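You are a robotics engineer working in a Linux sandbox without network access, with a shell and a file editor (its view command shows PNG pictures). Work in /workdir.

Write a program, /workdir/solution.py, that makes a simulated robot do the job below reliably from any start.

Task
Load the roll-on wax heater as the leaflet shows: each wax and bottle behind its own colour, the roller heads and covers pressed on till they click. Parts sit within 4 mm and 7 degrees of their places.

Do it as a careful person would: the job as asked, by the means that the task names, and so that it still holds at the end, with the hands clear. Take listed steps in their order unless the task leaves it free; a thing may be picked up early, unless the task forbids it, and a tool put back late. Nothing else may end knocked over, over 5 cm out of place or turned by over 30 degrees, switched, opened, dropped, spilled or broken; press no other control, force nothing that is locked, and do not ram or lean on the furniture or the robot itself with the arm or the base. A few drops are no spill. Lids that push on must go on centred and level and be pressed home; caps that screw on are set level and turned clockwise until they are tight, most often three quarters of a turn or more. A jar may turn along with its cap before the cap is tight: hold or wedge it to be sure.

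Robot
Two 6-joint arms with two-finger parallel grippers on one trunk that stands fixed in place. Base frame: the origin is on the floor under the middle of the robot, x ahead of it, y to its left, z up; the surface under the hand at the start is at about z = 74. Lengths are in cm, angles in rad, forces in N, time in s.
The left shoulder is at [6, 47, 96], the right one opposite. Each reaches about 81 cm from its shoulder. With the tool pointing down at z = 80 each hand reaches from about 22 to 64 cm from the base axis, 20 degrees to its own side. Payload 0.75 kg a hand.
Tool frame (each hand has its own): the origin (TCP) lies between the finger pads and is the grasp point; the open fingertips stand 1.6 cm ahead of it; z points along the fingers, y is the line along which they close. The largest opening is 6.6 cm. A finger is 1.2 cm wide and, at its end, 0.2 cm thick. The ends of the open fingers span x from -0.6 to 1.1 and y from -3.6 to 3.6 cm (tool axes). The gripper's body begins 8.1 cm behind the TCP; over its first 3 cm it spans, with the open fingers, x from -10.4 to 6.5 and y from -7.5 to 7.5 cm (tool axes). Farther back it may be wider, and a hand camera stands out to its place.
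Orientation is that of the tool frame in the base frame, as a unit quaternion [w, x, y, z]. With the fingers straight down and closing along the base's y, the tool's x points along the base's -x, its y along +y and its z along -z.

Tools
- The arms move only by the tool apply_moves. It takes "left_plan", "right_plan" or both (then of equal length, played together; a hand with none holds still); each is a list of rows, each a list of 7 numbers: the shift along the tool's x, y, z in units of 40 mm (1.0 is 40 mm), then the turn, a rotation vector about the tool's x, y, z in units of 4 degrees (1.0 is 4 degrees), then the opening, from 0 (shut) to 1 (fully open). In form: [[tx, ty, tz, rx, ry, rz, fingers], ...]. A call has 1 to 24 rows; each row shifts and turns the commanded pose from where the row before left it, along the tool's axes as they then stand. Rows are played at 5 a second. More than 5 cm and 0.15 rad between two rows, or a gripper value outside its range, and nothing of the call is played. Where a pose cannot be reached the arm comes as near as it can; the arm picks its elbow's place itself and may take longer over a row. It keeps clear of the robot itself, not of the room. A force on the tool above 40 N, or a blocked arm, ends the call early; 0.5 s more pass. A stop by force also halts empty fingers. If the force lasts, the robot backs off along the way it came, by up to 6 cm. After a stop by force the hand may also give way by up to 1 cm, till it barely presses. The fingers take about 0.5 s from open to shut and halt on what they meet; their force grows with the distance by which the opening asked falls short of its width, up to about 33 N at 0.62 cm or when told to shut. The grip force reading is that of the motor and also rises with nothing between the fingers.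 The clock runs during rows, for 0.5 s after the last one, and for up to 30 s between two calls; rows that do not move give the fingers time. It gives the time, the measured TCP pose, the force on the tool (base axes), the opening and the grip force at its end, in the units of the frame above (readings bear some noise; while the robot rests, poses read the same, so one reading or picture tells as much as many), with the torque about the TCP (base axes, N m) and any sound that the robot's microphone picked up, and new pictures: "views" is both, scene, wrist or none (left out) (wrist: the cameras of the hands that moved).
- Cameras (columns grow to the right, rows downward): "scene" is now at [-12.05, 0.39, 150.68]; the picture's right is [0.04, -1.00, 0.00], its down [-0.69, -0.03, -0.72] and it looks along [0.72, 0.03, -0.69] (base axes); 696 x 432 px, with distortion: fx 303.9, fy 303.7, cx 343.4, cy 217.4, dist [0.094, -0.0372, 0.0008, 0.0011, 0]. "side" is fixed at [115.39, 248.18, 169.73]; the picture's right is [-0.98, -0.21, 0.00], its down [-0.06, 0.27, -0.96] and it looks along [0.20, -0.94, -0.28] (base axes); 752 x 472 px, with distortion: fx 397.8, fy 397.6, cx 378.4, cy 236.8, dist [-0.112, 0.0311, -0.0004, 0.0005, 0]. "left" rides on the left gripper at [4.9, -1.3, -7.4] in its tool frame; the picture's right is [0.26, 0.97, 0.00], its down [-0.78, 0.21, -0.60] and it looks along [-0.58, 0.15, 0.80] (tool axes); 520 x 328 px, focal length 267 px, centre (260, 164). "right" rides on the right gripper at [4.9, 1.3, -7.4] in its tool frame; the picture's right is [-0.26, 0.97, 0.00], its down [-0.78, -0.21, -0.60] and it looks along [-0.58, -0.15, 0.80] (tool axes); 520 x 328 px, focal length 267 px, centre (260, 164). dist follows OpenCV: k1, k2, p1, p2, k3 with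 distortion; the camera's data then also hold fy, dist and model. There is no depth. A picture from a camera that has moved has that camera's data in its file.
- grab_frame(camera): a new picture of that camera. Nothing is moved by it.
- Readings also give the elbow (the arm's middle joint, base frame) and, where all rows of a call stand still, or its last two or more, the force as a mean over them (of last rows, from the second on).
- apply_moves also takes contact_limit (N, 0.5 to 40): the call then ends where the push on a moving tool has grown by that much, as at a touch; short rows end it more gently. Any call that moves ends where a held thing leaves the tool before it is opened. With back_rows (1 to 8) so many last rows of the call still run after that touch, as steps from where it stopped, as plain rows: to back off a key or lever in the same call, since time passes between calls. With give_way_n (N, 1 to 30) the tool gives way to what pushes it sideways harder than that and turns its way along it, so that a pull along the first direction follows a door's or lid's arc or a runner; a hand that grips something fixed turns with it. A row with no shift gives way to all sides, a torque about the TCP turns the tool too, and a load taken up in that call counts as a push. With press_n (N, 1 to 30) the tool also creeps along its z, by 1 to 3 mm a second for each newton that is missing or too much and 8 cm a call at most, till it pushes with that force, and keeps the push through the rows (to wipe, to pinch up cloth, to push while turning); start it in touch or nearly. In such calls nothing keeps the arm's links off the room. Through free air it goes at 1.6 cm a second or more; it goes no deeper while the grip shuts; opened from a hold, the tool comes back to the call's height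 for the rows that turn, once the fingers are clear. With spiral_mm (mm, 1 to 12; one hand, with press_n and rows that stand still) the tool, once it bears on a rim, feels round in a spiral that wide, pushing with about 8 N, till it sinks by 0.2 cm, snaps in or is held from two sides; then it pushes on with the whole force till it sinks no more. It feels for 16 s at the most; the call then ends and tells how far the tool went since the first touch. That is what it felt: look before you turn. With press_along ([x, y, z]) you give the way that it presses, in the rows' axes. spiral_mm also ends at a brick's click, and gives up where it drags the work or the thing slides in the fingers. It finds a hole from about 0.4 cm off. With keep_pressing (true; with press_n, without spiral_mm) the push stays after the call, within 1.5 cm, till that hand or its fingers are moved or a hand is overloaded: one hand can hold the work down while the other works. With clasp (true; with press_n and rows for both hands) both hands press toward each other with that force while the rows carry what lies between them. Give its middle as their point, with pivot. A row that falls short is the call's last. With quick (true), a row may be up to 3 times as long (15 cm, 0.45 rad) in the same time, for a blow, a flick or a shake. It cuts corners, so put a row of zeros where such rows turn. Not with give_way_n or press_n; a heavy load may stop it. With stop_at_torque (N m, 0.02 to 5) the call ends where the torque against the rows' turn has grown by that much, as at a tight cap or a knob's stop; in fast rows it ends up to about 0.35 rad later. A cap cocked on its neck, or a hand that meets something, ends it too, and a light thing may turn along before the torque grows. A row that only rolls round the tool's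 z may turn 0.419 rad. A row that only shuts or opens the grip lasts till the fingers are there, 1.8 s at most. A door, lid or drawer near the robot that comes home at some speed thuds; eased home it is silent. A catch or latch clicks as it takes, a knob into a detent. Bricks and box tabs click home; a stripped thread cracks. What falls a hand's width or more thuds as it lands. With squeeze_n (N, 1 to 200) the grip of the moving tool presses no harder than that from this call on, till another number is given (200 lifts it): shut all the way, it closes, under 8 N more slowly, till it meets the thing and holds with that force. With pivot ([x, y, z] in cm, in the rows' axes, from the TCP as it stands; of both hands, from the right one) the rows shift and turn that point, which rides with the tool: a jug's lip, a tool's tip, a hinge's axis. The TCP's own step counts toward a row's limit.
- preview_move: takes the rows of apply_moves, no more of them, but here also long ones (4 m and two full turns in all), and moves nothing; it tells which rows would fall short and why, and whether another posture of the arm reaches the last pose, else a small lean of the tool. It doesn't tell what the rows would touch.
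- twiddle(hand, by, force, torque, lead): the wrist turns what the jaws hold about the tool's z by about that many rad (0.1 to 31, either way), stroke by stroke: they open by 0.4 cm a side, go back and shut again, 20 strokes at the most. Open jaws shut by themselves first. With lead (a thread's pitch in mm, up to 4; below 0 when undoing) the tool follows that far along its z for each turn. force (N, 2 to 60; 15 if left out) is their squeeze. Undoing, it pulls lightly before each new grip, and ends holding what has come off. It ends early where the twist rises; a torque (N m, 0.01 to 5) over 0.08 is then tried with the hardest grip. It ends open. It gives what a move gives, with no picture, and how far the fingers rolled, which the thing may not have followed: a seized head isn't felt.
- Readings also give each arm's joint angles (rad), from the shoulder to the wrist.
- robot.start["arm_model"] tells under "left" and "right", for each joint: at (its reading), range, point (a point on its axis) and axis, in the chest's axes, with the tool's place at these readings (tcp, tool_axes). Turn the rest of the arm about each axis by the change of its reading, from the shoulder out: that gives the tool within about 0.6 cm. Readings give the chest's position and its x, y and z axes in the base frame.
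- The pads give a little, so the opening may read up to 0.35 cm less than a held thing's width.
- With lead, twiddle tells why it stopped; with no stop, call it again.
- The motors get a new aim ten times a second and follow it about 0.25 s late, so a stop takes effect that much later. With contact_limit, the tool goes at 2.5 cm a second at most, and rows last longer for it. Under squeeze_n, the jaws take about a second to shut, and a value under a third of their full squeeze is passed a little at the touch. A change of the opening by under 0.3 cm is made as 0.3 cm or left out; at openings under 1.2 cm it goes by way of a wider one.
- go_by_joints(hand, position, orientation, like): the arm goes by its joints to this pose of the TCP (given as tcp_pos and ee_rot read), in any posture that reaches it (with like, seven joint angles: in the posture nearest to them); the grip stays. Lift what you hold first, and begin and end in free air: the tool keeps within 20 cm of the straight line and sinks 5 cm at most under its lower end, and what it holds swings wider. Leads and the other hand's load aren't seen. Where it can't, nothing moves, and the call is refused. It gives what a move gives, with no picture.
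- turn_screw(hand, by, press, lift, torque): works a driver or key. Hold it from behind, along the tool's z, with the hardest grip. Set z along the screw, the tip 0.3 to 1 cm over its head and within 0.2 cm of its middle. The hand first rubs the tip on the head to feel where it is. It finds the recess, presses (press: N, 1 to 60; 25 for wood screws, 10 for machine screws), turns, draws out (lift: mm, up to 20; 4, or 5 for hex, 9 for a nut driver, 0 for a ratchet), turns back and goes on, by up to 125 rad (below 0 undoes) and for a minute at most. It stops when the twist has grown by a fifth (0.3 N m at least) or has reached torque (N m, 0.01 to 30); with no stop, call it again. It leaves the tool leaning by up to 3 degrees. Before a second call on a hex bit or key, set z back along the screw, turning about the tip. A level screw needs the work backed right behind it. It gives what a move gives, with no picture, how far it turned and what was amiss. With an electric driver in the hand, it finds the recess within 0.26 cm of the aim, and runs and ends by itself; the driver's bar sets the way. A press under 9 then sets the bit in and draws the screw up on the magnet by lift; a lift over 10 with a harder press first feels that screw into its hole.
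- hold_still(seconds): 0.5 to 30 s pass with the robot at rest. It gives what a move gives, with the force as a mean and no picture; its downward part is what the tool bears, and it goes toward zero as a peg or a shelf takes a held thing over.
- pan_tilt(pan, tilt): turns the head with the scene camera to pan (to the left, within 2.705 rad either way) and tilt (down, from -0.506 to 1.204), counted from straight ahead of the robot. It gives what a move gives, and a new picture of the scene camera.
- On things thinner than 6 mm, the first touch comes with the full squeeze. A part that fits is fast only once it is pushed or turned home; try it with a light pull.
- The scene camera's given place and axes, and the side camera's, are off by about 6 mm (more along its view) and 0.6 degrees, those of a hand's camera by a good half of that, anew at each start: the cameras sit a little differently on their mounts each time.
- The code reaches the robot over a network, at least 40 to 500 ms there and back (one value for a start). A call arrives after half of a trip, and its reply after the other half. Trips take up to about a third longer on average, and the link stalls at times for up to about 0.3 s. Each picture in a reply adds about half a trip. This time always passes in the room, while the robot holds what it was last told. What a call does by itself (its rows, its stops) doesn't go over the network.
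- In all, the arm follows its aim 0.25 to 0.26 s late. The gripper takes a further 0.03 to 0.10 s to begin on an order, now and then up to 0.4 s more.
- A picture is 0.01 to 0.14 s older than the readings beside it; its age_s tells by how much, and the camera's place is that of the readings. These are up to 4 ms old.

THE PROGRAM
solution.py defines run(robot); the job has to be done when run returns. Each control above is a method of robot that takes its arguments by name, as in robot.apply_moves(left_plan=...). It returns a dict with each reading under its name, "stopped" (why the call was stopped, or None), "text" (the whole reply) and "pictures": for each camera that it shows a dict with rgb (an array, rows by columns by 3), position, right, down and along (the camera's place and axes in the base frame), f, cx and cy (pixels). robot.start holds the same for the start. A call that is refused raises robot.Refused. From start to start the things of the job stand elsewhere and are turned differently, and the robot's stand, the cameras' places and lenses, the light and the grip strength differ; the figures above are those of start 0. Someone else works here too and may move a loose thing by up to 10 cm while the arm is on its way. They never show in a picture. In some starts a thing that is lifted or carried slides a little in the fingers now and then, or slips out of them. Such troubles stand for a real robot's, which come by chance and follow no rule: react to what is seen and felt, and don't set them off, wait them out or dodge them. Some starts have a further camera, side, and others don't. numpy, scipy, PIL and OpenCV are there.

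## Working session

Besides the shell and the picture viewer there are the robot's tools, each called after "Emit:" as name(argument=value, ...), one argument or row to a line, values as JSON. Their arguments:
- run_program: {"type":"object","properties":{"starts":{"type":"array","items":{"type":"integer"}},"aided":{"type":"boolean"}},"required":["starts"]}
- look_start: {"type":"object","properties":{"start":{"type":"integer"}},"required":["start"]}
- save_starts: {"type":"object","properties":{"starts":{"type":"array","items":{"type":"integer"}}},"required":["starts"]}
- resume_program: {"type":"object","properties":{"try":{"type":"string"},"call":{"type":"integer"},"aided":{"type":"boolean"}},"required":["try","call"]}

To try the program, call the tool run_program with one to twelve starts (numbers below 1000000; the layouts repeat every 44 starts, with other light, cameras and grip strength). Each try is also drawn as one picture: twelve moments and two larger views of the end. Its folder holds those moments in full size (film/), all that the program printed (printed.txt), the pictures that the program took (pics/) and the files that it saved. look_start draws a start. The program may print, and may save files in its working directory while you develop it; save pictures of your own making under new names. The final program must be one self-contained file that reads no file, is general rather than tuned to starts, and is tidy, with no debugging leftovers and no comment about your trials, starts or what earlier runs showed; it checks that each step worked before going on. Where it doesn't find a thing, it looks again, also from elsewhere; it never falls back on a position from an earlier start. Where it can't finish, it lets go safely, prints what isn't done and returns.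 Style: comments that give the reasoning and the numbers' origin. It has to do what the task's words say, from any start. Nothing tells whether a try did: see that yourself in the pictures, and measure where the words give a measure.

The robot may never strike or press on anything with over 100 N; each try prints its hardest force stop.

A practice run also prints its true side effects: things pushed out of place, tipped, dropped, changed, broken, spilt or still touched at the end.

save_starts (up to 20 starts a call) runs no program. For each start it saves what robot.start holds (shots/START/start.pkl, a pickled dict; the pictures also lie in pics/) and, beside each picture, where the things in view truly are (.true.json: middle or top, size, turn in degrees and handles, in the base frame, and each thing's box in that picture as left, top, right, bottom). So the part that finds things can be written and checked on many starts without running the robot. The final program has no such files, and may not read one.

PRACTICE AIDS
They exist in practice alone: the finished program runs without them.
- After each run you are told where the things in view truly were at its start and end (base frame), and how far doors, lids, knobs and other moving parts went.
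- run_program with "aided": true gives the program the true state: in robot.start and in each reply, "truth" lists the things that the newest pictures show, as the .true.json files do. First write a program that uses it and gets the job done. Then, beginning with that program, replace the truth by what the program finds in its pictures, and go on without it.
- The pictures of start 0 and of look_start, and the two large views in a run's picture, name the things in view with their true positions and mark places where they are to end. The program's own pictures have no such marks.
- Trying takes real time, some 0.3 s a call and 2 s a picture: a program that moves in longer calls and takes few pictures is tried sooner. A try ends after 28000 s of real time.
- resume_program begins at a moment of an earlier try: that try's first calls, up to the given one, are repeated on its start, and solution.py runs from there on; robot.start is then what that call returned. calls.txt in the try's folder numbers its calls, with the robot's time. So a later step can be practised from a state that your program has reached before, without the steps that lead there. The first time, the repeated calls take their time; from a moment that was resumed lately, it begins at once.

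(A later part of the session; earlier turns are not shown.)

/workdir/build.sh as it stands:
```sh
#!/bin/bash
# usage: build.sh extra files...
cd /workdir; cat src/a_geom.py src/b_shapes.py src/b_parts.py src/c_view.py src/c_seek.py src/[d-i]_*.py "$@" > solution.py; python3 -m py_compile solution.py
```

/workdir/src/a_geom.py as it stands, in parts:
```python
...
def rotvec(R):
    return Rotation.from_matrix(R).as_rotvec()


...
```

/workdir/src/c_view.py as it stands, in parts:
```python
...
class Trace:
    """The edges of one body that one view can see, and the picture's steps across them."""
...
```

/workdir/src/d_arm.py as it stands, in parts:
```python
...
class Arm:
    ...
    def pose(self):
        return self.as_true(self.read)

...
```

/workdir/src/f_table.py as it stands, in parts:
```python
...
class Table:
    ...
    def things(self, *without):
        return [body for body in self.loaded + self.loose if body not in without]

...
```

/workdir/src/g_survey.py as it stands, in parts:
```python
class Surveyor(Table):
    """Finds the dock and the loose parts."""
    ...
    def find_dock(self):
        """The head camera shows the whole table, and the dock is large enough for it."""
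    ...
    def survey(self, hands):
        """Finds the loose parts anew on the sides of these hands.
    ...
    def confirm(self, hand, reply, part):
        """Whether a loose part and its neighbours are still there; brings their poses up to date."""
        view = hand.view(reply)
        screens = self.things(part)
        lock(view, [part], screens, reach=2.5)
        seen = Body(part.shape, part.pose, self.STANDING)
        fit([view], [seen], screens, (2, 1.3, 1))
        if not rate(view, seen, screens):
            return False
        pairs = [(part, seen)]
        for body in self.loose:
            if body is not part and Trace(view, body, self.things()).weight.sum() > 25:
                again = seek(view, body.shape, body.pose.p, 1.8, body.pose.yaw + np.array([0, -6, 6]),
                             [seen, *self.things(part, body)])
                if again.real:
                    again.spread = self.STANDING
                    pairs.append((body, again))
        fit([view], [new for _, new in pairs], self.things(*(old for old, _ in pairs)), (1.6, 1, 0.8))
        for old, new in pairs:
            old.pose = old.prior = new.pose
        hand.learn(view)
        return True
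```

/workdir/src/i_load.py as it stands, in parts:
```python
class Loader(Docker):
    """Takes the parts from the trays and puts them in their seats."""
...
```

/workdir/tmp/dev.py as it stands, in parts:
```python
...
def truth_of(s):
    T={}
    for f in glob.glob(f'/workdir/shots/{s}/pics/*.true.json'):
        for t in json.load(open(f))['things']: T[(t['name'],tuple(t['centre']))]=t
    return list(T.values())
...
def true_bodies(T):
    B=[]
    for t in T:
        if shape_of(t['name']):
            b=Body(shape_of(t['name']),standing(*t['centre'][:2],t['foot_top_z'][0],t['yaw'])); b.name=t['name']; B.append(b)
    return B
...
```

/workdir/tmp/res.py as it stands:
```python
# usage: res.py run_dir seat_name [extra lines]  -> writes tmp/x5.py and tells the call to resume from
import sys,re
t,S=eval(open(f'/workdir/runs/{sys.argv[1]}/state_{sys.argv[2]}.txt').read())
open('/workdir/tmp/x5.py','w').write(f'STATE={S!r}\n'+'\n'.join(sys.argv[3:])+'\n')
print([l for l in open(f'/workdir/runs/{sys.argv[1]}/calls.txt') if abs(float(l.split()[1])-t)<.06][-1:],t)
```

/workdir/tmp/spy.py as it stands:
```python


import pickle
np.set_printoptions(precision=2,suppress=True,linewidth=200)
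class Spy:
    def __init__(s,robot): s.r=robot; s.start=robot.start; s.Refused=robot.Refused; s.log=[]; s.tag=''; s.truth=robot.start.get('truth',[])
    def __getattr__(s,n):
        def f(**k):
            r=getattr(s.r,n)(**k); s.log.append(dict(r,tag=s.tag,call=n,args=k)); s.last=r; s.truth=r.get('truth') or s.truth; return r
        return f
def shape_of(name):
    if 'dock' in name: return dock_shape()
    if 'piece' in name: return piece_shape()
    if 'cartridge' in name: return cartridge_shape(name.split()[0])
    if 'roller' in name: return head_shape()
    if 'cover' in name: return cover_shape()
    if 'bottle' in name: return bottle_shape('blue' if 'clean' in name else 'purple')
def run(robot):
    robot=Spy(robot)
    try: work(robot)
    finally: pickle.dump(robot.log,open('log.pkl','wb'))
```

```bash
cd /workdir && python3 - <<'E'
t,S=eval(open('runs/011_start0/state_aloe_cartridge.txt').read())
import numpy as np
for i,p,f,sc in S['loose']: print(i,np.round(p[0],2),round(np.degrees(np.arctan2(p[1][1][0],p[1][0][0]))),f,round(sc,2))
for h in S['hands']:
    print(h[1],h[2][0]); 
    for q,e in h[3]: print('  ',np.round(np.degrees(q)),np.round(e[0],2))
E
ls runs/011_start0/pics | tail -n 4; cat tmp/dev.py
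```

```text
9 [55.84 21.26 74.31] 85 0 0.88
3 [ 49.6  -43.7   74.39] 84 1 0.84
9 [49.05 19.68 74.33] 87 0 0.83
4 [ 56.57 -41.36  74.45] 89 1 0.82
9 [41.91 19.56 74.33] 96 0 0.8
13 [ 44.47 -43.66  74.4 ] 0 1 0.78
5 [ 63.6  -45.23  74.41] 95 1 0.78
6 [ 58.37 -33.09  74.41] 95 1 0.76
6 [ 44.6  -32.79  74.39] 84 1 0.75
6 [ 51.58 -32.9   74.41] 90 1 0.73
12 [41.33 31.27 74.5 ] -3 0 0.71
0.7392576874812513 [0.14169695532088156, 0.2357335294520979, 0.3259947253996103]
   [-61.  30.  54.  -0.  97. -61.] [0. 0. 0.]
   [-42.  53.  30.  -8. 106. -43.] [0.11 0.16 0.35]
   [-30.  41.  51.  -8.  96. -29.] [0.14 0.24 0.33]
   [-15.  30.  69.  -5.  90. -14.] [0.12 0.31 0.43]
   [ 1. 27. 74. -2. 90.  2.] [0.11 0.37 0.74]
   [-20.  36.  80.  -3.  65.  74.] [0.12 0.32 0.55]
   [ -20.   39.   80.   -1.   62. -108.] [ 0.01 -0.01 -0.02]
   [-21.  39.  81.   1.  60.  71.] [0.13 0.27 0.4 ]
   [ -17.   47.   60.   -1.   71. -108.] [ 0.01 -0.02  0.15]
   [ -17.   47.   65.   -1.   64. -108.] [-0.   -0.01  0.09]
   [ -7.  59.  39. -18.  79.  82.] [ 0.13  0.32 -0.13]
   [ -8.  61.  41. -18.  75.  83.] [ 0.13  0.3  -0.15]
0.6432735443791996 [0.4015132221802524, 0.8065579294301486, -0.060021505856994395]
   [51. 21. 69. -0. 91. 51.] [0. 0. 0.]
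   [ 45.  52.  30.   9. 107.  46.] [ 0.13  0.05 -0.  ]
   [ 34.  48.  39.   8. 104.  33.] [ 0.22  0.04 -0.26]
   [20. 33. 62.  6. 97. 18.] [ 0.23  0.06 -0.28]
   [ 3. 27. 72.  3. 94.  2.] [ 0.21  0.09 -0.26]
   [45. 63. 31. -4. 76. 20.] [0.27 0.12 0.02]
   [44. 65. 40. -3. 65. 19.] [0.27 0.14 0.01]
   [ 81.  20. 104. -38.  33.  64.] [0.5  0.72 0.2 ]
   [  41.   65.   37.   41.   86. -102.] [ 0.47  0.19 -0.27]
   [  41.   65.   37.   41.   86. -102.] [ 0.56  0.21 -0.29]
   [  41.   65.   37.   41.   86. -102.] [ 0.59  0.22 -0.29]
   [  41.   65.   37.   41.   86. -102.] [ 0.6   0.23 -0.28]
   [  41.   65.   37.   41.   86. -102.] [ 0.58  0.26 -0.36]
   [ 81.  19. 106. -37.  32.  62.] [0.43 0.77 0.25]
   [ 85.  10. 117. -44.  37.  80.] [0.46 0.61 0.21]
   [  34.   52.   62.   42.   81. -116.] [ 0.4   0.32 -0.46]
   [  34.   52.   62.   42.   81. -116.] [ 0.44  0.3  -0.56]
   [  34.   52.   62.   42.   81. -116.] [ 0.39  0.32 -0.64]
   [  34.   52.   62.   42.   81. -116.] [ 0.38  0.31 -0.67]
   [  34.   52.   62.   42.   81. -116.] [ 0.32  0.29 -0.72]
   [ 85.  11. 117. -44.  37.  81.] [0.54 0.76 0.23]
   [ 73. -10. 137. -36.  26.  55.] [0.61 0.7  0.2 ]
   [  26.   45.   75.   40.   81. -126.] [ 0.43  0.29 -0.46]
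   [  26.   45.   75.   40.   81. -126.] [ 0.53  0.28 -0.56]
   [  26.   45.   75.   40.   81. -126.] [ 0.45  0.28 -0.62]
   [  26.   45.   75.   40.   81. -126.] [ 0.41  0.28 -0.64]
   [  26.   45.   75.   40.   81. -126.] [ 0.37  0.24 -0.73]
   [ 73. -10. 137. -35.  26.  54.] [ 0.4   0.81 -0.06]
143_right.json
143_right.png
146_right.json
146_right.png
import pickle,json,sys,time,glob
for f in ('a_geom','b_shapes','b_parts','c_view','c_seek','d_arm','e_eye','f_table','g_survey','h_dock','i_load','spy'): exec(open(f'/workdir/{"tmp" if f=="spy" else "src"}/{f}.py').read())
def tool(r,h):
    q=r[h+'_ee_rot']; return Pose(r[h+'_tcp_pos'],Rotation.from_quat([*q[1:],q[0]]).as_matrix())
def draw(view,bodies,sc=3,crop=None,flip=True,text='',gamma=.8,screens=()):
    im=cv2.resize((255*(view.rgb[:,:,::-1]/255.)**gamma).astype('u1'),None,fx=sc,fy=sc,interpolation=cv2.INTER_CUBIC)
    for b in bodies:
        t=Trace(view,b,[*bodies,*screens])
        if not len(t): continue
        t.search(3); w=t.misfit(.7)[2]
        for p,a,k in zip(t.pixels,t.along,w):
            p=(p+.5)*sc-.5
            cv2.line(im,tuple(((p-a*2)*8).astype(int)),tuple(((p+a*2)*8).astype(int)),(0,255,255) if k>.5 else (0,0,255),1,cv2.LINE_AA,3)
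    if flip: im=im[::-1,::-1]
    if crop: x,y,w,h=[int(c*sc) for c in crop]; im=im[y:y+h,x:x+w]
    im=np.ascontiguousarray(im); cv2.putText(im,text,(5,20),0,.6,(0,255,255),1)
    return im
def mont(ims,nc,name='/workdir/tmp/a.png'):
    H=max(i.shape[0] for i in ims);W=max(i.shape[1] for i in ims)
    ims=[cv2.copyMakeBorder(i,0,H-i.shape[0],0,W-i.shape[1],0) for i in ims]
    while len(ims)%nc: ims.append(ims[0]*0)
    cv2.imwrite(name,np.vstack([np.hstack(ims[i:i+nc]) for i in range(0,len(ims),nc)]))
def truth_of(s):
    T={}
    for f in glob.glob(f'/workdir/shots/{s}/pics/*.true.json'):
        for t in json.load(open(f))['things']: T[(t['name'],tuple(t['centre']))]=t
    return list(T.values())
class Dummy:
    def __init__(s,start): s.start=start
def sweep_views(s,run='008'):
    st=pickle.load(open(f'/workdir/shots/{s}/start.pkl','rb')); rob=Dummy(st)
    H={n:Hand(rob,n) for n in ('left','right')}
    for n,h in H.items(): h.calibrate(st['pictures'][n])
    V=[];T={}
    for r in pickle.load(open(f'/workdir/runs/{run}_start{s}/log.pkl','rb')):
        for n in r.get('pictures',{}):
            H[n].note(r); V.append(H[n].view(r))
            for t in r.get('truth',[]): T[(t['name'],tuple(np.round(t['centre'][:2],0)))]=t
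    return H,V,list(T.values())
def true_bodies(T):
    B=[]
    for t in T:
        if shape_of(t['name']):
            b=Body(shape_of(t['name']),standing(*t['centre'][:2],t['foot_top_z'][0],t['yaw'])); b.name=t['name']; B.append(b)
    return B
def restored(run,seat):
    src=open('/workdir/tmp/dbg.py').read(); a=src.index('def restore('); b=src.index('STATE=None')
    g=dict(globals(),JOB=globals().get('Job',Loader)); exec(src[a:b],g)
    t,S=eval(open(f'/workdir/runs/{run}/state_{seat}.txt').read())
    log=pickle.load(open(f'/workdir/runs/{run}/log.pkl','rb'))
    st=pickle.load(open('/workdir/shots/0/start.pkl','rb'))
    r=[r for r in log if r.get('time')==t][-1]
    return g['restore'](Dummy(dict(st,**{k:v for k,v in r.items() if k!='pictures'})),S),log
```

```bash
cd /workdir && cat tmp/t8.py; cat > tmp/t20.py <<'E'
exec(open('/workdir/tmp/dev.py').read())
log=pickle.load(open('/workdir/runs/010_start0/log.pkl','rb'))
st=pickle.load(open('/workdir/shots/0/start.pkl','rb'))
class Replay:
    def __init__(s): s.start=st; s.i=0; s.Refused=Exception
    def __getattr__(s,n):
        def f(**k):
            r=log[s.i]; s.i+=1; assert r['call']==n,(r['call'],n); return r
        return f
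W=Loader(Replay()); T=true_bodies(truth_of(0))
old=Surveyor.look_down
def ld(W,hand,pose,known):
    F=old(W,hand,pose,known); print(hand.name,W.robot.i,np.round(pose.p),'err',hand.error[0],np.degrees(rotvec(hand.error[1])))
    for b in F:
        c=[t for t in T if np.allclose(t.shape.size,b.shape.size)]; t=min(c,key=lambda t:np.linalg.norm(t.pose.p-b.pose.p))
        print('    %-22s'%t.name,b.pose.p-t.pose.p,'score %.2f shown %d'%(b.score,b.shown),'doubt',b.doubt[3:5])
    return F
Surveyor.look_down=ld
W.find_dock(); W.survey(W.hands)
E
python3 tmp/t20.py
```

```text
exec(open('/workdir/tmp/dev.py').read())
N={'piece':3,'cover':3,'roller':3,'honey cartridge':1,'rose cartridge':1,'aloe cartridge':1,'bottle clean':1,'bottle oil':1}
SH={n:shape_of(n) for n in N}; NM={id(s):n for n,s in SH.items()}
for s in map(int,sys.argv[1:]):
    H,V,T=sweep_views(s); B=true_bodies(T); t0=time.time()
    pic=H['left'].robot.start['pictures']['scene']; hv=View(pic,Pose(pic['position']),sigmas(.6,.6,.6,.6))
    dock=seek(hv,dock_shape(),np.array([50,3,TABLE]),22,range(0,360,6))
    d=[b for b in B if 'dock' in b.name][0]; print(s,'dock',dock.pose.p-d.pose.p,wrap(dock.pose.yaw-d.pose.yaw),dock.score,dock.support,time.time()-t0)
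    ALL=[]
    for k,v in enumerate(V):
        v.frame=v.prior=Pose(v.read.p,v.read.R@v.hand.error(v.read)[1])
        c=v.ground([260,180],TRAY)[0]
        anchors=[]
        if Trace(v,dock,[dock]).weight.sum()>100:
            if lock(v,[dock],reach=4)>.55: anchors=[Body(dock.shape,dock.pose,sigmas(.1,.7,.8,.05))]
            else: v.frame=v.prior; print('nolock',k)
        for it in range(2):
            before=v.frame
            C=detect(v,SH.values(),c,30,[dock])
            if not C+anchors: break
            for b in C: b.spread=sigmas(.2,10,3,.05)
            fit([v],C+anchors,[],(3,2,1.3,1))
            if np.linalg.norm(v.frame.twist_from(before)[:3])<.025: break
        if len(C)>=3 or anchors: v.hand.learn(v)
        ALL+=C
    K=[]
    for b in sorted(ALL,key=lambda b:-b.score):
        if not any(clash(b,o) for o in K): K.append(b)
    for n,c in N.items():
        txt=''
        for i,b in enumerate([b for b in K if b.shape is SH[n]]):
            t=min([t for t in B if all(x in t.name for x in n.split())],key=lambda t:np.linalg.norm(t.pose.p[:2]-b.pose.p[:2]))
            dd=np.linalg.norm(t.pose.p[:2]-b.pose.p[:2]); yy=0 if b.shape.round else wrap(b.pose.yaw-t.pose.yaw,180)
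            txt+=(' || ' if i==c else ' ')+'%.2f(%.1f,%.0f)'%(b.score,dd,yy)+('!!' if i<c and (dd>2 or abs(yy)>10) else '')
        print('   ',n.split()[-1 if 'bottle' in n else 0],txt,end=';')
    print('\n',time.time()-t0)
left 4 [42. 11. 99.] err [0.11 0.16 0.35] [-2.31  1.73 -1.34]
    heater cover           [-0.08 -0.3  -0.02] score 0.88 shown 44 doubt [0.37 0.37]
    heater cover           [-0.1  -0.33 -0.02] score 0.83 shown 41 doubt [0.36 0.35]
    heater cover           [-0.14 -0.27 -0.01] score 0.80 shown 49 doubt [0.35 0.35]
    wax cleanser bottle    [-0.17 -0.12  0.01] score 0.71 shown 38 doubt [0.41 0.38]
    wax hand piece         [ 0.   -0.18  0.  ] score 0.61 shown 29 doubt [0.48 0.44]
    heater cover           [ 20.84 -12.9    0.01] score 0.52 shown 27 doubt [0.46 0.5 ]
left 5 [46. 21. 99.] err [0.14 0.24 0.33] [-1.77  2.01 -1.33]
    heater cover           [ 0.1  -0.09 -0.01] score 0.84 shown 40 doubt [0.38 0.5 ]
    heater cover           [ 0.06 -0.13 -0.01] score 0.80 shown 42 doubt [0.37 0.38]
    heater cover           [-0.   -0.07  0.02] score 0.74 shown 32 doubt [0.37 0.41]
    wax cleanser bottle    [-0.02  0.06  0.  ] score 0.70 shown 35 doubt [0.48 0.43]
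    wax hand piece         [ 0.07 -0.03 -0.01] score 0.70 shown 50 doubt [0.5  0.48]
    wax hand piece         [0.04 0.04 0.01] score 0.69 shown 69 doubt [0.48 0.38]
    wax hand piece         [ 0.25  0.07 -0.01] score 0.72 shown 63 doubt [0.52 0.67]
left 6 [46. 34. 99.] err [0.12 0.31 0.43] [-1.15  1.91 -0.95]
    heater cover           [ 0.1  -0.02 -0.02] score 0.77 shown 41 doubt [0.55 0.39]
    wax hand piece         [-0.16  0.1   0.02] score 0.76 shown 71 doubt [0.37 0.44]
    wax hand piece         [ 0.1   0.19 -0.04] score 0.68 shown 81 doubt [0.37 0.37]
    wax cleanser bottle    [0.09 0.19 0.02] score 0.68 shown 23 doubt [0.37 0.41]
    wax hand piece         [ 0.42  0.07 -0.  ] score 0.69 shown 63 doubt [0.39 0.6 ]
    roller head            [-1.4  52.02 -0.01] score 0.48 shown 48 doubt [0.59 0.42]
    rose wax cartridge     [ 7.58 99.83 -0.  ] score 0.47 shown 34 doubt [0.83 0.89]
left 7 [46. 47. 99.] err [0.11 0.37 0.74] [-0.12  1.87 -0.58]
    wax hand piece         [-0.01 -0.06 -0.02] score 0.71 shown 85 doubt [0.66 0.43]
    heater cover           [-0.16  2.48 -0.  ] score 0.54 shown 29 doubt [0.93 0.48]
    wax cleanser bottle    [-0.1  -0.14  0.  ] score 0.52 shown 17 doubt [0.67 0.46]
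right 9 [ 40.  -9. 100.] err [ 0.13  0.05 -0.  ] [ 1.05 -0.51  2.3 ]
    wax oil bottle         [0.1  0.36 0.  ] score 0.52 shown 12 doubt [0.56 0.71]
right 10 [ 45. -18. 100.] err [ 0.22  0.04 -0.26] [ 0.62 -0.82  2.38]
    roller head            [0.25 0.57 0.  ] score 0.71 shown 40 doubt [0.42 0.44]
    wax oil bottle         [ 0.21  0.87 -0.01] score 0.67 shown 35 doubt [0.48 0.56]
    roller head            [0.08 0.62 0.01] score 0.67 shown 29 doubt [0.48 0.47]
right 11 [ 45. -31. 100.] err [ 0.23  0.06 -0.28] [ 1.78 -0.13  1.43]
    wax oil bottle         [0.27 0.24 0.  ] score 0.78 shown 37 doubt [0.47 0.4 ]
    honey wax cartridge    [ 0.09  0.54 -0.01] score 0.78 shown 69 doubt [0.48 0.45]
    roller head            [-0.03  0.41  0.01] score 0.76 shown 36 doubt [0.37 0.45]
    roller head            [0.09 0.14 0.01] score 0.73 shown 41 doubt [0.36 0.39]
    roller head            [0.08 0.3  0.01] score 0.73 shown 39 doubt [0.36 0.38]
    rose wax cartridge     [-0.04  0.61 -0.04] score 0.78 shown 67 doubt [0.51 0.57]
    aloe wax cartridge     [ 1.98  0.44 -0.01] score 0.53 shown 18 doubt [0.48 0.4 ]
    heater cover           [ 21.56 -47.5    0.01] score 0.53 shown 44 doubt [0.5  0.85]
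    heater cover           [ 21.49 -52.61  -0.01] score 0.47 shown 38 doubt [0.49 0.84]
right 12 [ 45. -44. 100.] err [ 0.21  0.09 -0.26] [ 2.55 -0.43  1.02]
    aloe wax cartridge     [ 0.19  0.22 -0.02] score 0.84 shown 72 doubt [0.38 0.42]
    honey wax cartridge    [0.11 0.42 0.03] score 0.82 shown 81 doubt [0.4  0.59]
    wax oil bottle         [0.18 0.05 0.01] score 0.75 shown 24 doubt [0.38 0.39]
    roller head            [-0.    0.11 -0.01] score 0.75 shown 46 doubt [0.56 0.41]
    rose wax cartridge     [ 0.12  0.5  -0.01] score 0.78 shown 51 doubt [0.43 0.81]
```

```bash
cd /workdir && cat >> tmp/t20.py <<'E'
for b in W.loose: print(b.pose.p,b.shape.size,b.score)
for t in T: print(t.name,t.pose.p)
E
python3 tmp/t20.py | tail -n 29; grep -n survey runs/010_start0/debug.txt; python3 - <<'E'
t,S=eval(open('/workdir/runs/010_start0/state_honey_hand_piece.txt').read())
import numpy as np
for i,p,f,sc in S['loose']: print(i,np.round(p[0],2),round(np.degrees(np.arctan2(p[1][1][0],p[1][0][0]))),f,round(sc,2))
E
```

```text
[55.92 20.8  74.38] [6.4  3.8  5.85] 0.8801164676013703
[ 51.29 -43.68  74.38] [ 5.   2.4 10.6] 0.8428007893610111
[49.   20.37 74.38] [6.4  3.8  5.85] 0.8312819741892818
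[ 58.11 -43.78  74.43] [ 5.   2.4 10.6] 0.8171089496295766
[42.06 19.93 74.39] [6.4  3.8  5.85] 0.7982563259435382
[ 44.47 -43.66  74.4 ] [3.2  3.2  9.45] 0.7841971222683397
[ 65.02 -43.9   74.39] [ 5.   2.4 10.6] 0.780737228573064
[55.14 31.9  74.42] [6.4 3.8 8.5] 0.7579217659128901
[ 58.37 -33.09  74.41] [5.  2.4 2.8] 0.7559392259972283
[ 44.6  -32.79  74.39] [5.  2.4 2.8] 0.7491428486748226
[ 51.58 -32.9   74.41] [5.  2.4 2.8] 0.7322813496080994
[62.45 32.27 74.39] [6.4 3.8 8.5] 0.7233230645093673
[41.33 31.08 74.41] [3.2  3.2  9.45] 0.7111188177246722
[48.39 31.24 74.38] [6.4 3.8 8.5] 0.709900575207565
wax heater dock [50.2 -6.1 74. ]
wax hand piece [48.4 31.3 74.4]
honey wax cartridge [ 58.  -44.2  74.4]
wax hand piece [55.3 31.8 74.4]
rose wax cartridge [ 64.9 -44.4  74.4]
wax hand piece [62.2 32.2 74.4]
aloe wax cartridge [ 51.1 -43.9  74.4]
wax cleanser bottle [41.5 31.2 74.4]
wax oil bottle [ 44.2 -43.9  74.4]
roller head [ 44.6 -32.9  74.4]
heater cover [42.2 20.2 74.4]
roller head [ 51.5 -33.2  74.4]
heater cover [49.1 20.7 74.4]
roller head [ 58.4 -33.5  74.4]
heater cover [56.  21.1 74.4]
2:survey [('[55.92 20.80]', 0.88), ('[51.29 -43.68]', 0.84), ('[49.00 20.37]', 0.83), ('[58.11 -43.78]', 0.82), ('[42.06 19.93]', 0.8), ('[44.47 -43.66]', 0.78), ('[65.02 -43.90]', 0.78), ('[55.14 31.90]', 0.76), ('[58.37 -33.09]', 0.76), ('[44.60 -32.79]', 0.75), ('[51.58 -32.90]', 0.73), ('[62.45 32.27]', 0.72), ('[41.33 31.08]', 0.71), ('[48.39 31.24]', 0.71)] 37.536643199
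9 [55.92 20.8  74.38] 88 0 0.88
3 [ 51.29 -43.68  74.38] 86 1 0.84
9 [49.   20.37 74.38] 93 0 0.83
4 [ 58.11 -43.78  74.43] 94 1 0.82
9 [42.06 19.93 74.39] 98 0 0.8
13 [ 44.47 -43.66  74.4 ] 0 1 0.78
5 [ 65.02 -43.9   74.39] 90 1 0.78
0 [55.14 31.9  74.42] 92 0 0.76
6 [ 58.37 -33.09  74.41] 95 1 0.76
6 [ 44.6  -32.79  74.39] 84 1 0.75
6 [ 51.58 -32.9   74.41] 90 1 0.73
0 [62.45 32.27 74.39] 96 0 0.72
12 [41.33 31.08 74.41] 0 0 0.71
0 [48.39 31.24 74.38] 88 0 0.71
```

```bash
cd /workdir && python3 - <<'E'
p='src/g_survey.py'; s=open(p).read()
s=s.replace("""            if body is not part and Trace(view, body, self.things()).weight.sum() > 25:""","""            if 0 < np.linalg.norm(body.pose.p - part.pose.p) < 16 and Trace(view, body, self.things()).weight.sum() > 25:""")
open(p,'w').write(s)
t,S=eval(open('runs/011_start0/state_aloe_cartridge.txt').read())
_,S0=eval(open('runs/010_start0/state_honey_hand_piece.txt').read())
S['loose']=[l for l in S0['loose'] if l[0]!=0]
open('runs/011_start0/state_aloe_cartridge.txt','w').write(repr((t,S)))
E
python3 tmp/res.py 011_start0 aloe_cartridge 'NSEATS=14'; ./build.sh tmp/spy.py tmp/dbg.py tmp/x5.py; head -n 3 runs/011_start0/calls.txt; tail -n 5 runs/011_start0/calls.txt
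```

```text
['110 320.7 s apply_moves\n'] 320.7
1 4.0 s apply_moves
2 7.5 s apply_moves
3 8.9 s pan_tilt
108 313.0 s grab_frame
109 316.8 s apply_moves
110 320.7 s apply_moves
111 327.8 s apply_moves
112 330.0 s apply_moves
```

Emit:
resume_program(
  try="011_start0",
  call=110,
  aided=true,
)

```text
start 0: the program ran to its end; ended at 653 s after 156 calls; force stops 0; side effects: wax head2 is still touched; picture: runs/012_start0/film.png
truly, at the start (base frame, cm): wax heater dock middle [50.2, -6.1, 75.7], turned 23.0 degrees; wax hand piece middle [48.4, 31.3, 78.7], turned -90.0 degrees; honey wax cartridge middle [58.0, -44.2, 79.7], turned -87.0 degrees; wax hand piece middle [55.3, 31.8, 78.7], turned -87.0 degrees; rose wax cartridge middle [64.9, -44.4, 79.7], turned -91.0 degrees; wax hand piece middle [62.2, 32.2, 78.7], turned -84.0 degrees; aloe wax cartridge middle [51.1, -43.9, 79.7], turned -95.0 degrees; wax cleanser bottle middle [41.5, 31.2, 79.2], turned -96.0 degrees; wax oil bottle middle [44.2, -43.9, 79.2], turned -82.0 degrees; roller head middle [44.6, -32.9, 75.8], turned -97.0 degrees; heater cover middle [42.2, 20.2, 77.4], turned -82.0 degrees; roller head middle [51.5, -33.2, 75.8], turned -91.0 degrees; heater cover middle [49.1, 20.7, 77.4], turned -87.0 degrees; roller head middle [58.4, -33.5, 75.8], turned -85.0 degrees; heater cover middle [56.0, 21.1, 77.4], turned -92.0 degrees; heater tray middle [52.1, 26.4, 74.6], turned -86.0 degrees
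truly, at the end (base frame, cm): wax heater dock middle [27.4, -0.8, 75.7], turned -90.0 degrees; wax hand piece middle [28.3, 7.2, 79.6], turned -90.0 degrees; honey wax cartridge middle [28.4, 7.3, 82.6], turned -90.0 degrees; wax hand piece middle [28.3, -0.8, 79.6], turned 90.0 degrees; rose wax cartridge middle [28.3, -0.8, 81.2], turned -91.0 degrees; wax hand piece middle [28.2, -8.8, 79.6], turned -90.0 degrees; aloe wax cartridge middle [28.2, -8.9, 81.2], turned -90.0 degrees; wax cleanser bottle middle [41.5, 31.2, 79.2], turned -96.0 degrees; wax oil bottle middle [44.2, -43.9, 79.2], turned -82.0 degrees; roller head middle [28.2, -8.9, 87.1], turned -90.0 degrees; heater cover middle [42.2, 20.2, 77.4], turned -82.0 degrees; roller head middle [28.3, -0.8, 87.1], turned -91.0 degrees; heater cover middle [49.1, 20.7, 77.4], turned -87.0 degrees; roller head middle [58.2, -33.5, 79.2], turned -85.0 degrees; heater cover middle [56.0, 21.1, 77.4], turned -92.0 degrees; wax tray middle [54.7, -38.5, 74.6], turned -92.0 degrees
Trouble('the roller head cannot be brought to its seat in this grip')
```

```bash
cd /workdir && cut -c1-185 runs/012_start0/debug.txt
```

```text
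#0 SEAT aloe cartridge t 320.7 cpu 0
  plan [51.29 -43.68 74.38] ('right', 0, 0, 0)
  #2 confirm True r[-0.01 0.03 -0.70] p[0.22 0.02 0.02] err [0.35 0.25 -0.10] [1.98 0.90 1.66]
  #3 confirm True r[0.01 0.08 0.23] p[-0.02 0.01 -0.01] err [0.36 0.27 -0.18] [1.86 0.75 1.12]
      #6 r miss r[0.11 0.89 0.33] p[-0.40 0.00 -0.62] F [0.70 1.10 -3.60] w 2.35 
      #8 r miss r[-0.10 -0.08 0.39] p[-0.20 -0.30 -0.05] F [1.30 0.30 -0.40] w 2.35 
   #11 v2 mid [8.09 0.98 17.11] foot [8.10 1.25 11.82] yaw -0.5 lean 2.9 sup 0.69/179 true mid [8.00 1.30 17.30] yaw 0 tilt 2 | chg r[0.01 -2.86 -0.97] p[0.72 0.20 0.02]
      #12 r miss r[-0.03 -0.04 0.25] p[-0.10 -0.41 -0.09] F [0.40 -0.20 0.80] w 2.35 
      #13 r miss r[-0.11 0.04 0.26] p[-0.00 -0.25 -0.14] F [-0.80 0.10 -0.90] w 2.35 
      #14 r miss r[-0.12 0.04 -0.07] p[0.07 -0.11 -0.08] F [-0.50 0.00 -0.20] w 2.35 
   #15 v1 mid [8.24 0.76 15.70] foot [8.21 0.72 10.40] yaw 0.1 lean 0.5 sup 0.76/87 true mid [7.90 1.10 15.90] yaw 0 tilt 1 | chg r[0.26 0.43 0.17] p[-0.04 -0.05 0.12]
      #16 r miss r[-0.20 0.09 -0.38] p[-0.14 -0.05 0.04] F [-1.10 0.70 6.60] w 2.34 
   #17 v1 mid [8.06 0.60 14.51] foot [8.08 0.58 9.21] yaw -0.2 lean 0.4 sup 0.73/75 true mid [7.70 0.90 14.70] yaw 0 tilt 1 | chg r[0.01 0.22 0.22] p[0.01 0.00 0.03]
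      #18 r miss r[0.61 -0.17 -0.68] p[0.15 -0.02 0.81] F [-1.20 -5.00 14.90] w 2.32 
      #19 r miss r[0.54 -0.42 -0.59] p[0.17 -0.03 0.59] F [-1.30 -3.20 15.40] w 2.32 
   #20 v1 mid [7.88 0.90 7.80] foot [7.89 0.94 2.50] yaw -0.5 lean 0.5 sup 0.77/27 true mid [7.80 1.00 8.00] yaw 0 tilt 3 | chg r[-0.65 -0.08 -0.01] p[-0.02 0.04 -0.04]
      #21 r miss r[0.36 -0.26 -0.53] p[0.08 0.08 0.55] F [1.80 2.50 4.10] w 2.32 
      #22 r miss r[0.70 -0.26 -0.05] p[0.04 0.11 0.40] F [1.40 2.50 0.30] w 6.59 
   #26 v2 mid [7.99 0.78 7.86] foot [8.05 0.74 2.56] yaw -0.7 lean 0.8 sup 0.82/76 true mid [7.90 0.80 7.90] yaw 0 tilt 2 | chg r[-0.48 0.94 -0.15] p[-0.20 -0.16 0.06]
#26 SEAT honey cartridge t 380.0 cpu 6
  plan [58.40 -43.81 74.37] ('right', 180, 18, 0)
  #28 confirm True r[0.01 -0.04 -1.03] p[-0.16 -0.31 0.00] err [0.23 0.07 -0.23] [1.39 -0.93 2.26]
  #29 confirm True r[-0.00 0.03 0.24] p[-0.01 0.01 0.00] err [0.23 0.07 -0.25] [1.18 -1.10 2.20]
      #32 r miss r[-0.20 1.17 -0.13] p[-0.11 -0.03 -0.73] F [0.40 -0.50 -3.90] w 2.32 
      #35 r miss r[-0.60 -0.29 0.02] p[-0.03 -0.42 -0.14] F [3.00 5.70 0.10] w 2.32 
   #38 v2 mid [-7.85 1.29 17.87] foot [-7.89 1.47 12.57] yaw -0.1 lean 2.0 sup 0.84/193 true mid [-7.90 1.40 17.90] yaw 0 tilt 2 | chg r[1.06 -1.63 -0.30] p[0.69 0.42 0.35]
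      #39 r miss r[-0.27 -0.40 0.32] p[-0.04 -0.41 -0.18] F [0.00 0.00 0.40] w 2.32 
      #40 r miss r[-0.52 -0.29 0.10] p[0.09 -0.42 -0.29] F [-1.10 -1.50 0.50] w 2.32 
      #41 r miss r[0.29 0.19 0.33] p[-0.01 -0.01 -0.11] F [0.40 0.60 1.10] w 2.32 
   #42 v1 mid [-8.03 0.77 15.48] foot [-8.03 0.71 10.18] yaw 0.7 lean 0.6 sup 0.85/97 true mid [-8.10 0.80 15.50] yaw 1 tilt 0 | chg r[-0.29 0.40 0.20] p[-0.01 -0.01 -0.05]
      #43 r miss r[0.25 0.08 -0.20] p[0.13 -0.06 0.19] F [-0.20 0.30 5.90] w 2.32 
   #44 v1 mid [-7.99 0.86 14.65] foot [-8.00 0.86 9.35] yaw 0.2 lean 0.1 sup 0.85/86 true mid [-8.10 1.00 14.70] yaw 0 tilt 0 | chg r[-0.09 -0.06 0.10] p[-0.03 0.01 0.01]
      #45 r miss r[1.55 -0.44 -0.13] p[0.13 0.34 1.65] F [-2.10 -4.10 13.60] w 2.32 
      #46 r miss r[1.72 -0.58 -0.23] p[0.13 0.30 1.26] F [-0.20 -0.10 14.30] w 2.32 
   #47 v1 mid [-8.40 0.97 8.55] foot [-8.53 1.04 3.25] yaw -0.2 lean 1.6 sup 0.73/34 true mid [-8.30 1.00 8.70] yaw 0 tilt 3 | chg r[-0.24 -0.16 -0.24] p[0.02 -0.06 0.02]
      #48 r miss r[1.54 -0.57 -0.13] p[0.15 0.26 1.26] F [-1.40 -4.50 10.30] w 2.32 
      #49 r miss r[1.46 -0.49 -0.12] p[0.13 0.28 1.27] F [0.00 -0.20 -0.70] w 6.59 
   #53 v2 mid [-8.03 0.84 8.48] foot [-7.93 0.85 3.18] yaw -0.3 lean 1.0 sup 0.81/99 true mid [-8.10 1.00 8.60] yaw 0 tilt 1 | chg r[-2.46 0.56 -0.07] p[-0.18 -0.60 -0.07]
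#53 SEAT rose cartridge t 442.7 cpu 12
  plan [65.08 -44.40 74.36] ('right', 0, 0, -6)
  #55 confirm True r[-0.00 0.00 1.47] p[0.32 0.22 -0.00] err [0.35 0.26 -0.17] [2.06 0.68 1.26]
  #56 confirm True r[0.00 0.00 -0.09] p[0.03 -0.02 -0.00] err [0.35 0.26 -0.15] [2.06 0.70 1.25]
      #60 r miss r[-0.01 0.97 0.09] p[-0.16 -0.01 -0.71] F [-0.10 0.00 -3.90] w 2.37 
      #63 r miss r[0.46 -0.66 0.10] p[-0.22 -0.23 0.65] F [0.70 1.10 0.50] w 2.37 
   #66 v2 mid [-0.21 1.12 18.72] foot [-0.19 1.41 13.42] yaw -0.3 lean 3.2 sup 0.81/188 true mid [-0.30 1.20 18.70] yaw 0 tilt 3 | chg r[-0.59 -2.51 -0.50] p[0.83 0.31 0.42]
      #67 r miss r[-0.05 -0.21 0.19] p[-0.07 -0.28 -0.19] F [0.50 -0.40 0.40] w 2.35 
      #68 r miss r[-0.29 -0.14 0.19] p[-0.09 -0.29 -0.43] F [-1.20 -2.40 -1.50] w 2.35 
      #69 r miss r[0.11 -0.05 0.02] p[-0.04 -0.06 0.08] F [-0.60 1.00 0.30] w 2.35 
   #70 v1 mid [-0.06 0.63 15.62] foot [-0.01 0.63 10.32] yaw 0.5 lean 0.5 sup 0.63/92 true mid [-0.10 0.70 15.80] yaw 0 tilt 0 | chg r[-0.55 0.03 0.41] p[-0.01 0.04 -0.09]
      #71 r miss r[0.12 -0.13 -0.30] p[-0.00 -0.11 0.22] F [0.00 0.00 0.90] w 2.35 
   #72 v1 mid [0.10 0.66 14.67] foot [0.09 0.67 9.37] yaw -0.3 lean 0.2 sup 0.69/82 true mid [0.00 0.70 14.90] yaw -1 tilt 1 | chg r[-0.18 0.08 0.20] p[-0.01 0.01 -0.04]
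      #73 r miss r[1.92 -0.96 -0.25] p[0.39 0.35 2.60] F [-3.60 -8.70 25.00] w 2.32 
      #74 r miss r[1.84 -1.04 -0.25] p[0.40 0.33 2.33] F [-2.90 -7.00 25.90] w 2.32 
   #75 v1 mid [-0.44 1.16 9.62] foot [-0.61 1.27 4.32] yaw -0.5 lean 2.2 sup 0.63/48 true mid [-0.20 1.00 9.90] yaw 0 tilt 3 | chg r[-0.06 -0.14 0.08] p[0.01 -0.02 -0.02]
      #76 r miss r[1.57 -0.92 -0.37] p[0.41 0.33 2.29] F [-5.40 -12.80 22.10] w 2.32 
      #77 r miss r[0.27 -0.13 0.01] p[0.32 0.19 0.40] F [-0.20 -0.70 1.90] w 6.58 
   #81 v2 mid [-0.04 0.85 9.67] foot [0.06 0.75 4.37] yaw -0.2 lean 1.5 sup 0.67/107 true mid [-0.10 0.90 9.80] yaw 0 tilt 2 | chg r[-2.86 2.31 0.27] p[-0.52 -0.66 0.05]
#81 SEAT aloe roller head t 506.7 cpu 18
  plan [44.60 -32.79 74.39] ('right', 0, 0, 0)
  #82 confirm True r[-0.00 0.00 -0.49] p[0.52 -0.10 -0.01] err [0.35 0.28 -0.32] [2.83 0.94 1.11]
  #83 confirm True r[-0.00 -0.00 -0.23] p[-0.06 0.38 -0.00] err [0.35 0.26 -0.25] [2.47 -0.01 1.07]
      #86 r miss r[-0.21 0.74 0.01] p[-0.17 -0.02 -0.18] F [0.10 -0.30 -2.60] w 2.32 
      #88 r miss r[-0.22 -0.53 -0.04] p[-0.20 -0.37 -0.19] F [-2.30 -2.20 -0.30] w 2.32 
   #91 v2 mid [8.52 0.92 15.99] foot [8.51 0.92 14.59] yaw -1.1 lean 0.6 sup 0.83/45 true mid [8.30 1.10 16.80] yaw -2 tilt 2 | chg r[0.87 0.27 -0.23] p[0.30 -0.12 -0.25]
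      #92 r miss r[0.00 -0.42 -0.25] p[-0.03 -0.32 -0.05] F [0.70 -0.20 0.70] w 2.32 
      #93 r miss r[0.09 -0.33 -0.09] p[-0.06 -0.14 -0.00] F [0.50 0.10 1.10] w 2.32 
      #94 r miss r[-0.08 -0.17 -0.09] p[0.01 0.04 -0.06] F [0.20 -0.20 1.50] w 2.32 
   #95 v1 mid [7.96 0.77 14.38] foot [7.97 0.78 12.98] yaw -0.6 lean 0.3 sup 0.83/24 true mid [7.80 0.90 15.10] yaw -1 tilt 1 | chg r[-0.08 -0.01 -0.02] p[0.00 -0.00 -0.01]
      #96 r miss r[0.31 -0.38 -0.06] p[-0.01 0.01 0.36] F [-1.10 -0.50 10.20] w 2.32 
   #97 v1 mid [8.04 0.73 13.65] foot [8.03 0.74 12.25] yaw -0.9 lean 0.5 sup 0.84/26 true mid [7.80 0.90 14.40] yaw -1 tilt 2 | chg r[-0.02 -0.03 -0.17] p[-0.01 -0.02 0.03]
      #98 r miss r[0.30 -0.36 -0.16] p[0.00 -0.02 0.48] F [0.00 -1.50 10.70] w 2.32 
      #99 r miss r[-0.02 -0.20 0.08] p[-0.01 -0.07 0.09] F [0.20 -0.60 10.90] w 2.32 
   #100 v1 mid [8.09 0.72 13.23] foot [8.09 0.72 11.83] yaw -0.7 lean 0.3 sup 0.83/26 true mid [7.90 0.90 14.00] yaw -1 tilt 1 | chg r[-0.13 0.06 -0.09] p[-0.01 -0.00 -0.02]
      #101 r miss r[-0.27 -0.07 0.27] p[-0.03 -0.11 -0.14] F [1.50 4.40 8.00] w 2.32 
   #102 v1 mid [8.20 0.67 13.04] foot [8.20 0.67 11.64] yaw -0.5 lean 0.3 sup 0.82/18 true mid [8.00 0.80 13.80] yaw -1 tilt 1 | chg r[0.05 -0.02 -0.13] p[0.00 -0.01 0.00]
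      #103 r miss r[-0.58 -0.07 0.52] p[-0.06 -0.24 -0.36] F [-0.50 -1.40 14.70] w 2.32 
   #104 v1 mid [8.31 0.63 12.84] foot [8.32 0.63 11.44] yaw -0.2 lean 0.5 sup 0.82/17 true mid [8.00 0.80 13.50] yaw 0 tilt 1 | chg r[0.11 -0.09 0.05] p[-0.03 -0.00 0.03]
      #105 r miss r[-1.11 0.17 0.52] p[-0.11 -0.26 -0.75] F [-1.80 -0.50 16.10] w 2.32 {'heard': 'snap'}
   #106 v1 mid [8.29 0.64 12.37] foot [8.32 0.64 10.97] yaw -0.2 lean 1.3 sup 0.81/15 true mid [8.00 0.80 13.10] yaw 0 tilt 0 | chg r[-0.06 -0.03 -0.10] p[0.00 0.01 -0.02]
      #107 r miss r[-1.18 0.07 0.56] p[-0.15 -0.27 -0.78] F [3.40 6.70 13.80] w 2.32 
   #108 v1 mid [8.38 0.58 12.37] foot [8.40 0.58 10.97] yaw -0.2 lean 1.1 sup 0.80/16 true mid [8.20 0.70 13.10] yaw 0 tilt 1 | chg r[0.01 0.01 -0.12] p[0.02 -0.00 -0.02]
      #109 r miss r[-1.01 0.07 0.57] p[-0.20 -0.34 -0.82] F [2.70 6.30 15.20] w 2.32 
   #110 v1 mid [8.43 0.55 12.31] foot [8.45 0.55 10.91] yaw -0.2 lean 0.9 sup 0.80/14 true mid [8.20 0.70 13.10] yaw 0 tilt 1 | chg r[-0.01 0.09 -0.10] p[0.03 0.01 -0.05]
      #111 r miss r[-1.09 0.29 0.37] p[-0.22 -0.32 -0.77] F [2.20 3.10 -5.80] w 2.32 
      #112 r miss r[-0.68 0.21 0.52] p[-0.20 -0.31 -0.38] F [0.50 0.00 -2.10] w 6.59 
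   #116 v2 mid [8.23 0.64 12.20] foot [8.23 0.64 10.80] yaw -0.6 lean 0.2 sup 0.83/47 true mid [8.10 0.80 13.10] yaw 0 tilt 0 | chg r[0.86 -0.27 -0.33] p[0.09 0.22 -0.10]
#116 SEAT rose roller head t 569.4 cpu 27
  plan [51.96 -33.04 74.46] ('right', 0, 0, 0)
  #117 confirm True r[-0.01 -0.00 0.26] p[0.11 -0.10 -0.01] err [0.35 0.27 -0.20] [2.87 1.14 1.11]
  #118 confirm True r[-0.01 0.00 -0.34] p[-0.12 0.09 -0.01] err [0.37 0.27 -0.16] [2.47 0.84 1.04]
      #121 r miss r[-0.09 0.89 -0.23] p[-0.08 0.03 -0.35] F [0.70 -0.70 -2.80] w 2.32 
      #123 r miss r[-0.07 -0.39 0.31] p[-0.09 -0.17 -0.04] F [-0.40 -0.10 3.20] w 2.32 
   #126 v2 mid [-0.17 1.00 16.22] foot [-0.16 1.00 14.82] yaw 0.4 lean 0.3 sup 0.83/44 true mid [-0.10 1.10 16.30] yaw 0 tilt 1 | chg r[-0.09 0.49 0.56] p[0.29 0.34 -0.22]
      #127 r miss r[1.08 -0.99 0.29] p[0.01 0.11 0.77] F [2.80 3.30 14.70] w 2.32 
      #128 r miss r[1.57 -1.31 0.05] p[0.06 0.18 1.41] F [0.20 -1.00 17.50] w 2.32 
      #129 r miss r[0.99 -0.59 -0.28] p[0.01 0.17 0.86] F [-0.30 -0.40 20.40] w 2.32 
   #130 v1 mid [-0.18 0.90 15.35] foot [-0.20 0.91 13.95] yaw -0.6 lean 1.0 sup 0.85/23 true mid [-0.10 1.10 15.50] yaw -1 tilt 1 | chg r[0.06 -0.04 -0.01] p[0.02 -0.02 0.00]
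      #131 r miss r[-0.39 0.13 0.01] p[-0.10 0.03 -0.32] F [-1.70 -3.30 15.70] w 2.32 {'heard': 'snap'}
   #132 v1 mid [0.07 0.65 12.98] foot [0.08 0.65 11.58] yaw -0.1 lean 0.3 sup 0.75/16 true mid [0.00 0.80 13.10] yaw 0 tilt 1 | chg r[0.16 -0.01 -0.05] p[0.01 -0.04 0.03]
      #133 r miss r[-0.51 0.21 0.17] p[-0.06 0.04 -0.19] F [-2.40 -5.40 13.00] w 2.32 
      #134 r miss r[-0.67 0.21 0.25] p[-0.04 0.05 -0.24] F [-2.10 -4.30 20.30] w 2.32 
   #135 v1 mid [0.02 0.70 12.97] foot [0.04 0.70 11.57] yaw 0.0 lean 0.6 sup 0.81/19 true mid [0.00 0.90 13.10] yaw 0 tilt 1 | chg r[0.16 -0.13 0.06] p[-0.02 -0.03 0.06]
      #136 r miss r[-0.46 0.06 0.26] p[-0.09 0.02 -0.21] F [-1.70 -2.90 24.90] w 2.31 
   #137 v1 mid [0.02 0.70 12.95] foot [0.03 0.69 11.55] yaw 0.1 lean 0.5 sup 0.81/19 true mid [-0.10 0.90 13.10] yaw 0 tilt 0 | chg r[0.11 0.02 0.07] p[0.01 -0.02 0.01]
      #138 r miss r[-0.42 0.18 0.41] p[-0.03 0.02 -0.21] F [-3.10 -5.10 27.60] w 2.31 
   #139 v1 mid [-0.00 0.75 12.94] foot [0.01 0.74 11.54] yaw 0.2 lean 0.5 sup 0.80/23 true mid [-0.10 0.90 13.10] yaw 0 tilt 0 | chg r[0.08 0.05 0.07] p[0.01 -0.01 -0.00]
      #140 r miss r[-0.47 0.17 0.28] p[0.01 0.03 -0.26] F [-2.40 -4.10 32.40] w 2.31 
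   #141 v1 mid [0.01 0.77 12.91] foot [0.02 0.76 11.52] yaw 0.1 lean 0.5 sup 0.78/25 true mid [-0.10 1.00 13.10] yaw 0 tilt 0 | chg r[0.09 0.00 0.05] p[-0.00 -0.01 0.01]
      #142 r miss r[-0.53 0.15 0.20] p[-0.00 -0.00 -0.26] F [-3.60 -4.50 33.80] w 2.31 
   #143 v1 mid [0.04 0.74 12.93] foot [0.06 0.73 11.53] yaw 0.0 lean 0.5 sup 0.82/17 true mid [-0.10 0.90 13.10] yaw -1 tilt 0 | chg r[0.08 -0.11 0.05] p[-0.03 -0.01 0.04]
      #144 r miss r[-1.18 0.25 0.23] p[-0.03 -0.14 -0.89] F [-2.00 -3.40 33.80] w 2.34 
   #145 v1 mid [0.19 0.73 12.28] foot [0.22 0.72 10.88] yaw -0.1 lean 1.2 sup 0.66/11 true mid [0.00 0.90 13.10] yaw -1 tilt 0 | chg r[0.10 -0.04 -0.05] p[-0.01 -0.02 0.02]
      #146 r miss r[-1.34 0.46 0.11] p[-0.04 -0.10 -0.86] F [-1.80 -4.30 6.90] w 2.34 
      #147 r miss r[-1.18 0.46 0.11] p[-0.05 -0.06 -0.82] F [0.10 1.00 0.50] w 6.59 
   #151 v2 mid [0.02 0.79 12.99] foot [0.03 0.79 11.59] yaw -1.3 lean 0.2 sup 0.80/52 true mid [0.00 0.90 13.10] yaw -1 tilt 0 | chg r[0.98 -0.21 -1.13] p[0.06 0.19 0.71]
#151 SEAT honey roller head t 638.4 cpu 37
  plan [58.81 -33.21 74.48] ('right', 0, 10, 0)
  #152 confirm True r[-0.00 0.00 0.19] p[0.21 0.00 -0.00] err [0.34 0.26 -0.15] [2.88 0.48 1.42]
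  #153 confirm True r[0.00 0.00 0.06] p[-0.10 -0.09 -0.01] err [0.35 0.26 -0.03] [2.91 0.86 1.44]
      #156 r miss r[0.13 0.69 0.35] p[-0.13 0.04 -0.67] F [2.20 1.00 -1.30] w 2.32 
Traceback (most recent call last):
  File "solution.py", line 1661, in work
    W.put(W.take(seat),seat)
    ~~~~~^^^^^^^^^^^^^^^^^^^
  File "solution.py", line 1490, in put
    raise Trouble(f"the {kind.name} cannot be brought to its seat in this grip")
<run_path>.Trouble: the roller head cannot be brought to its seat in this grip
```

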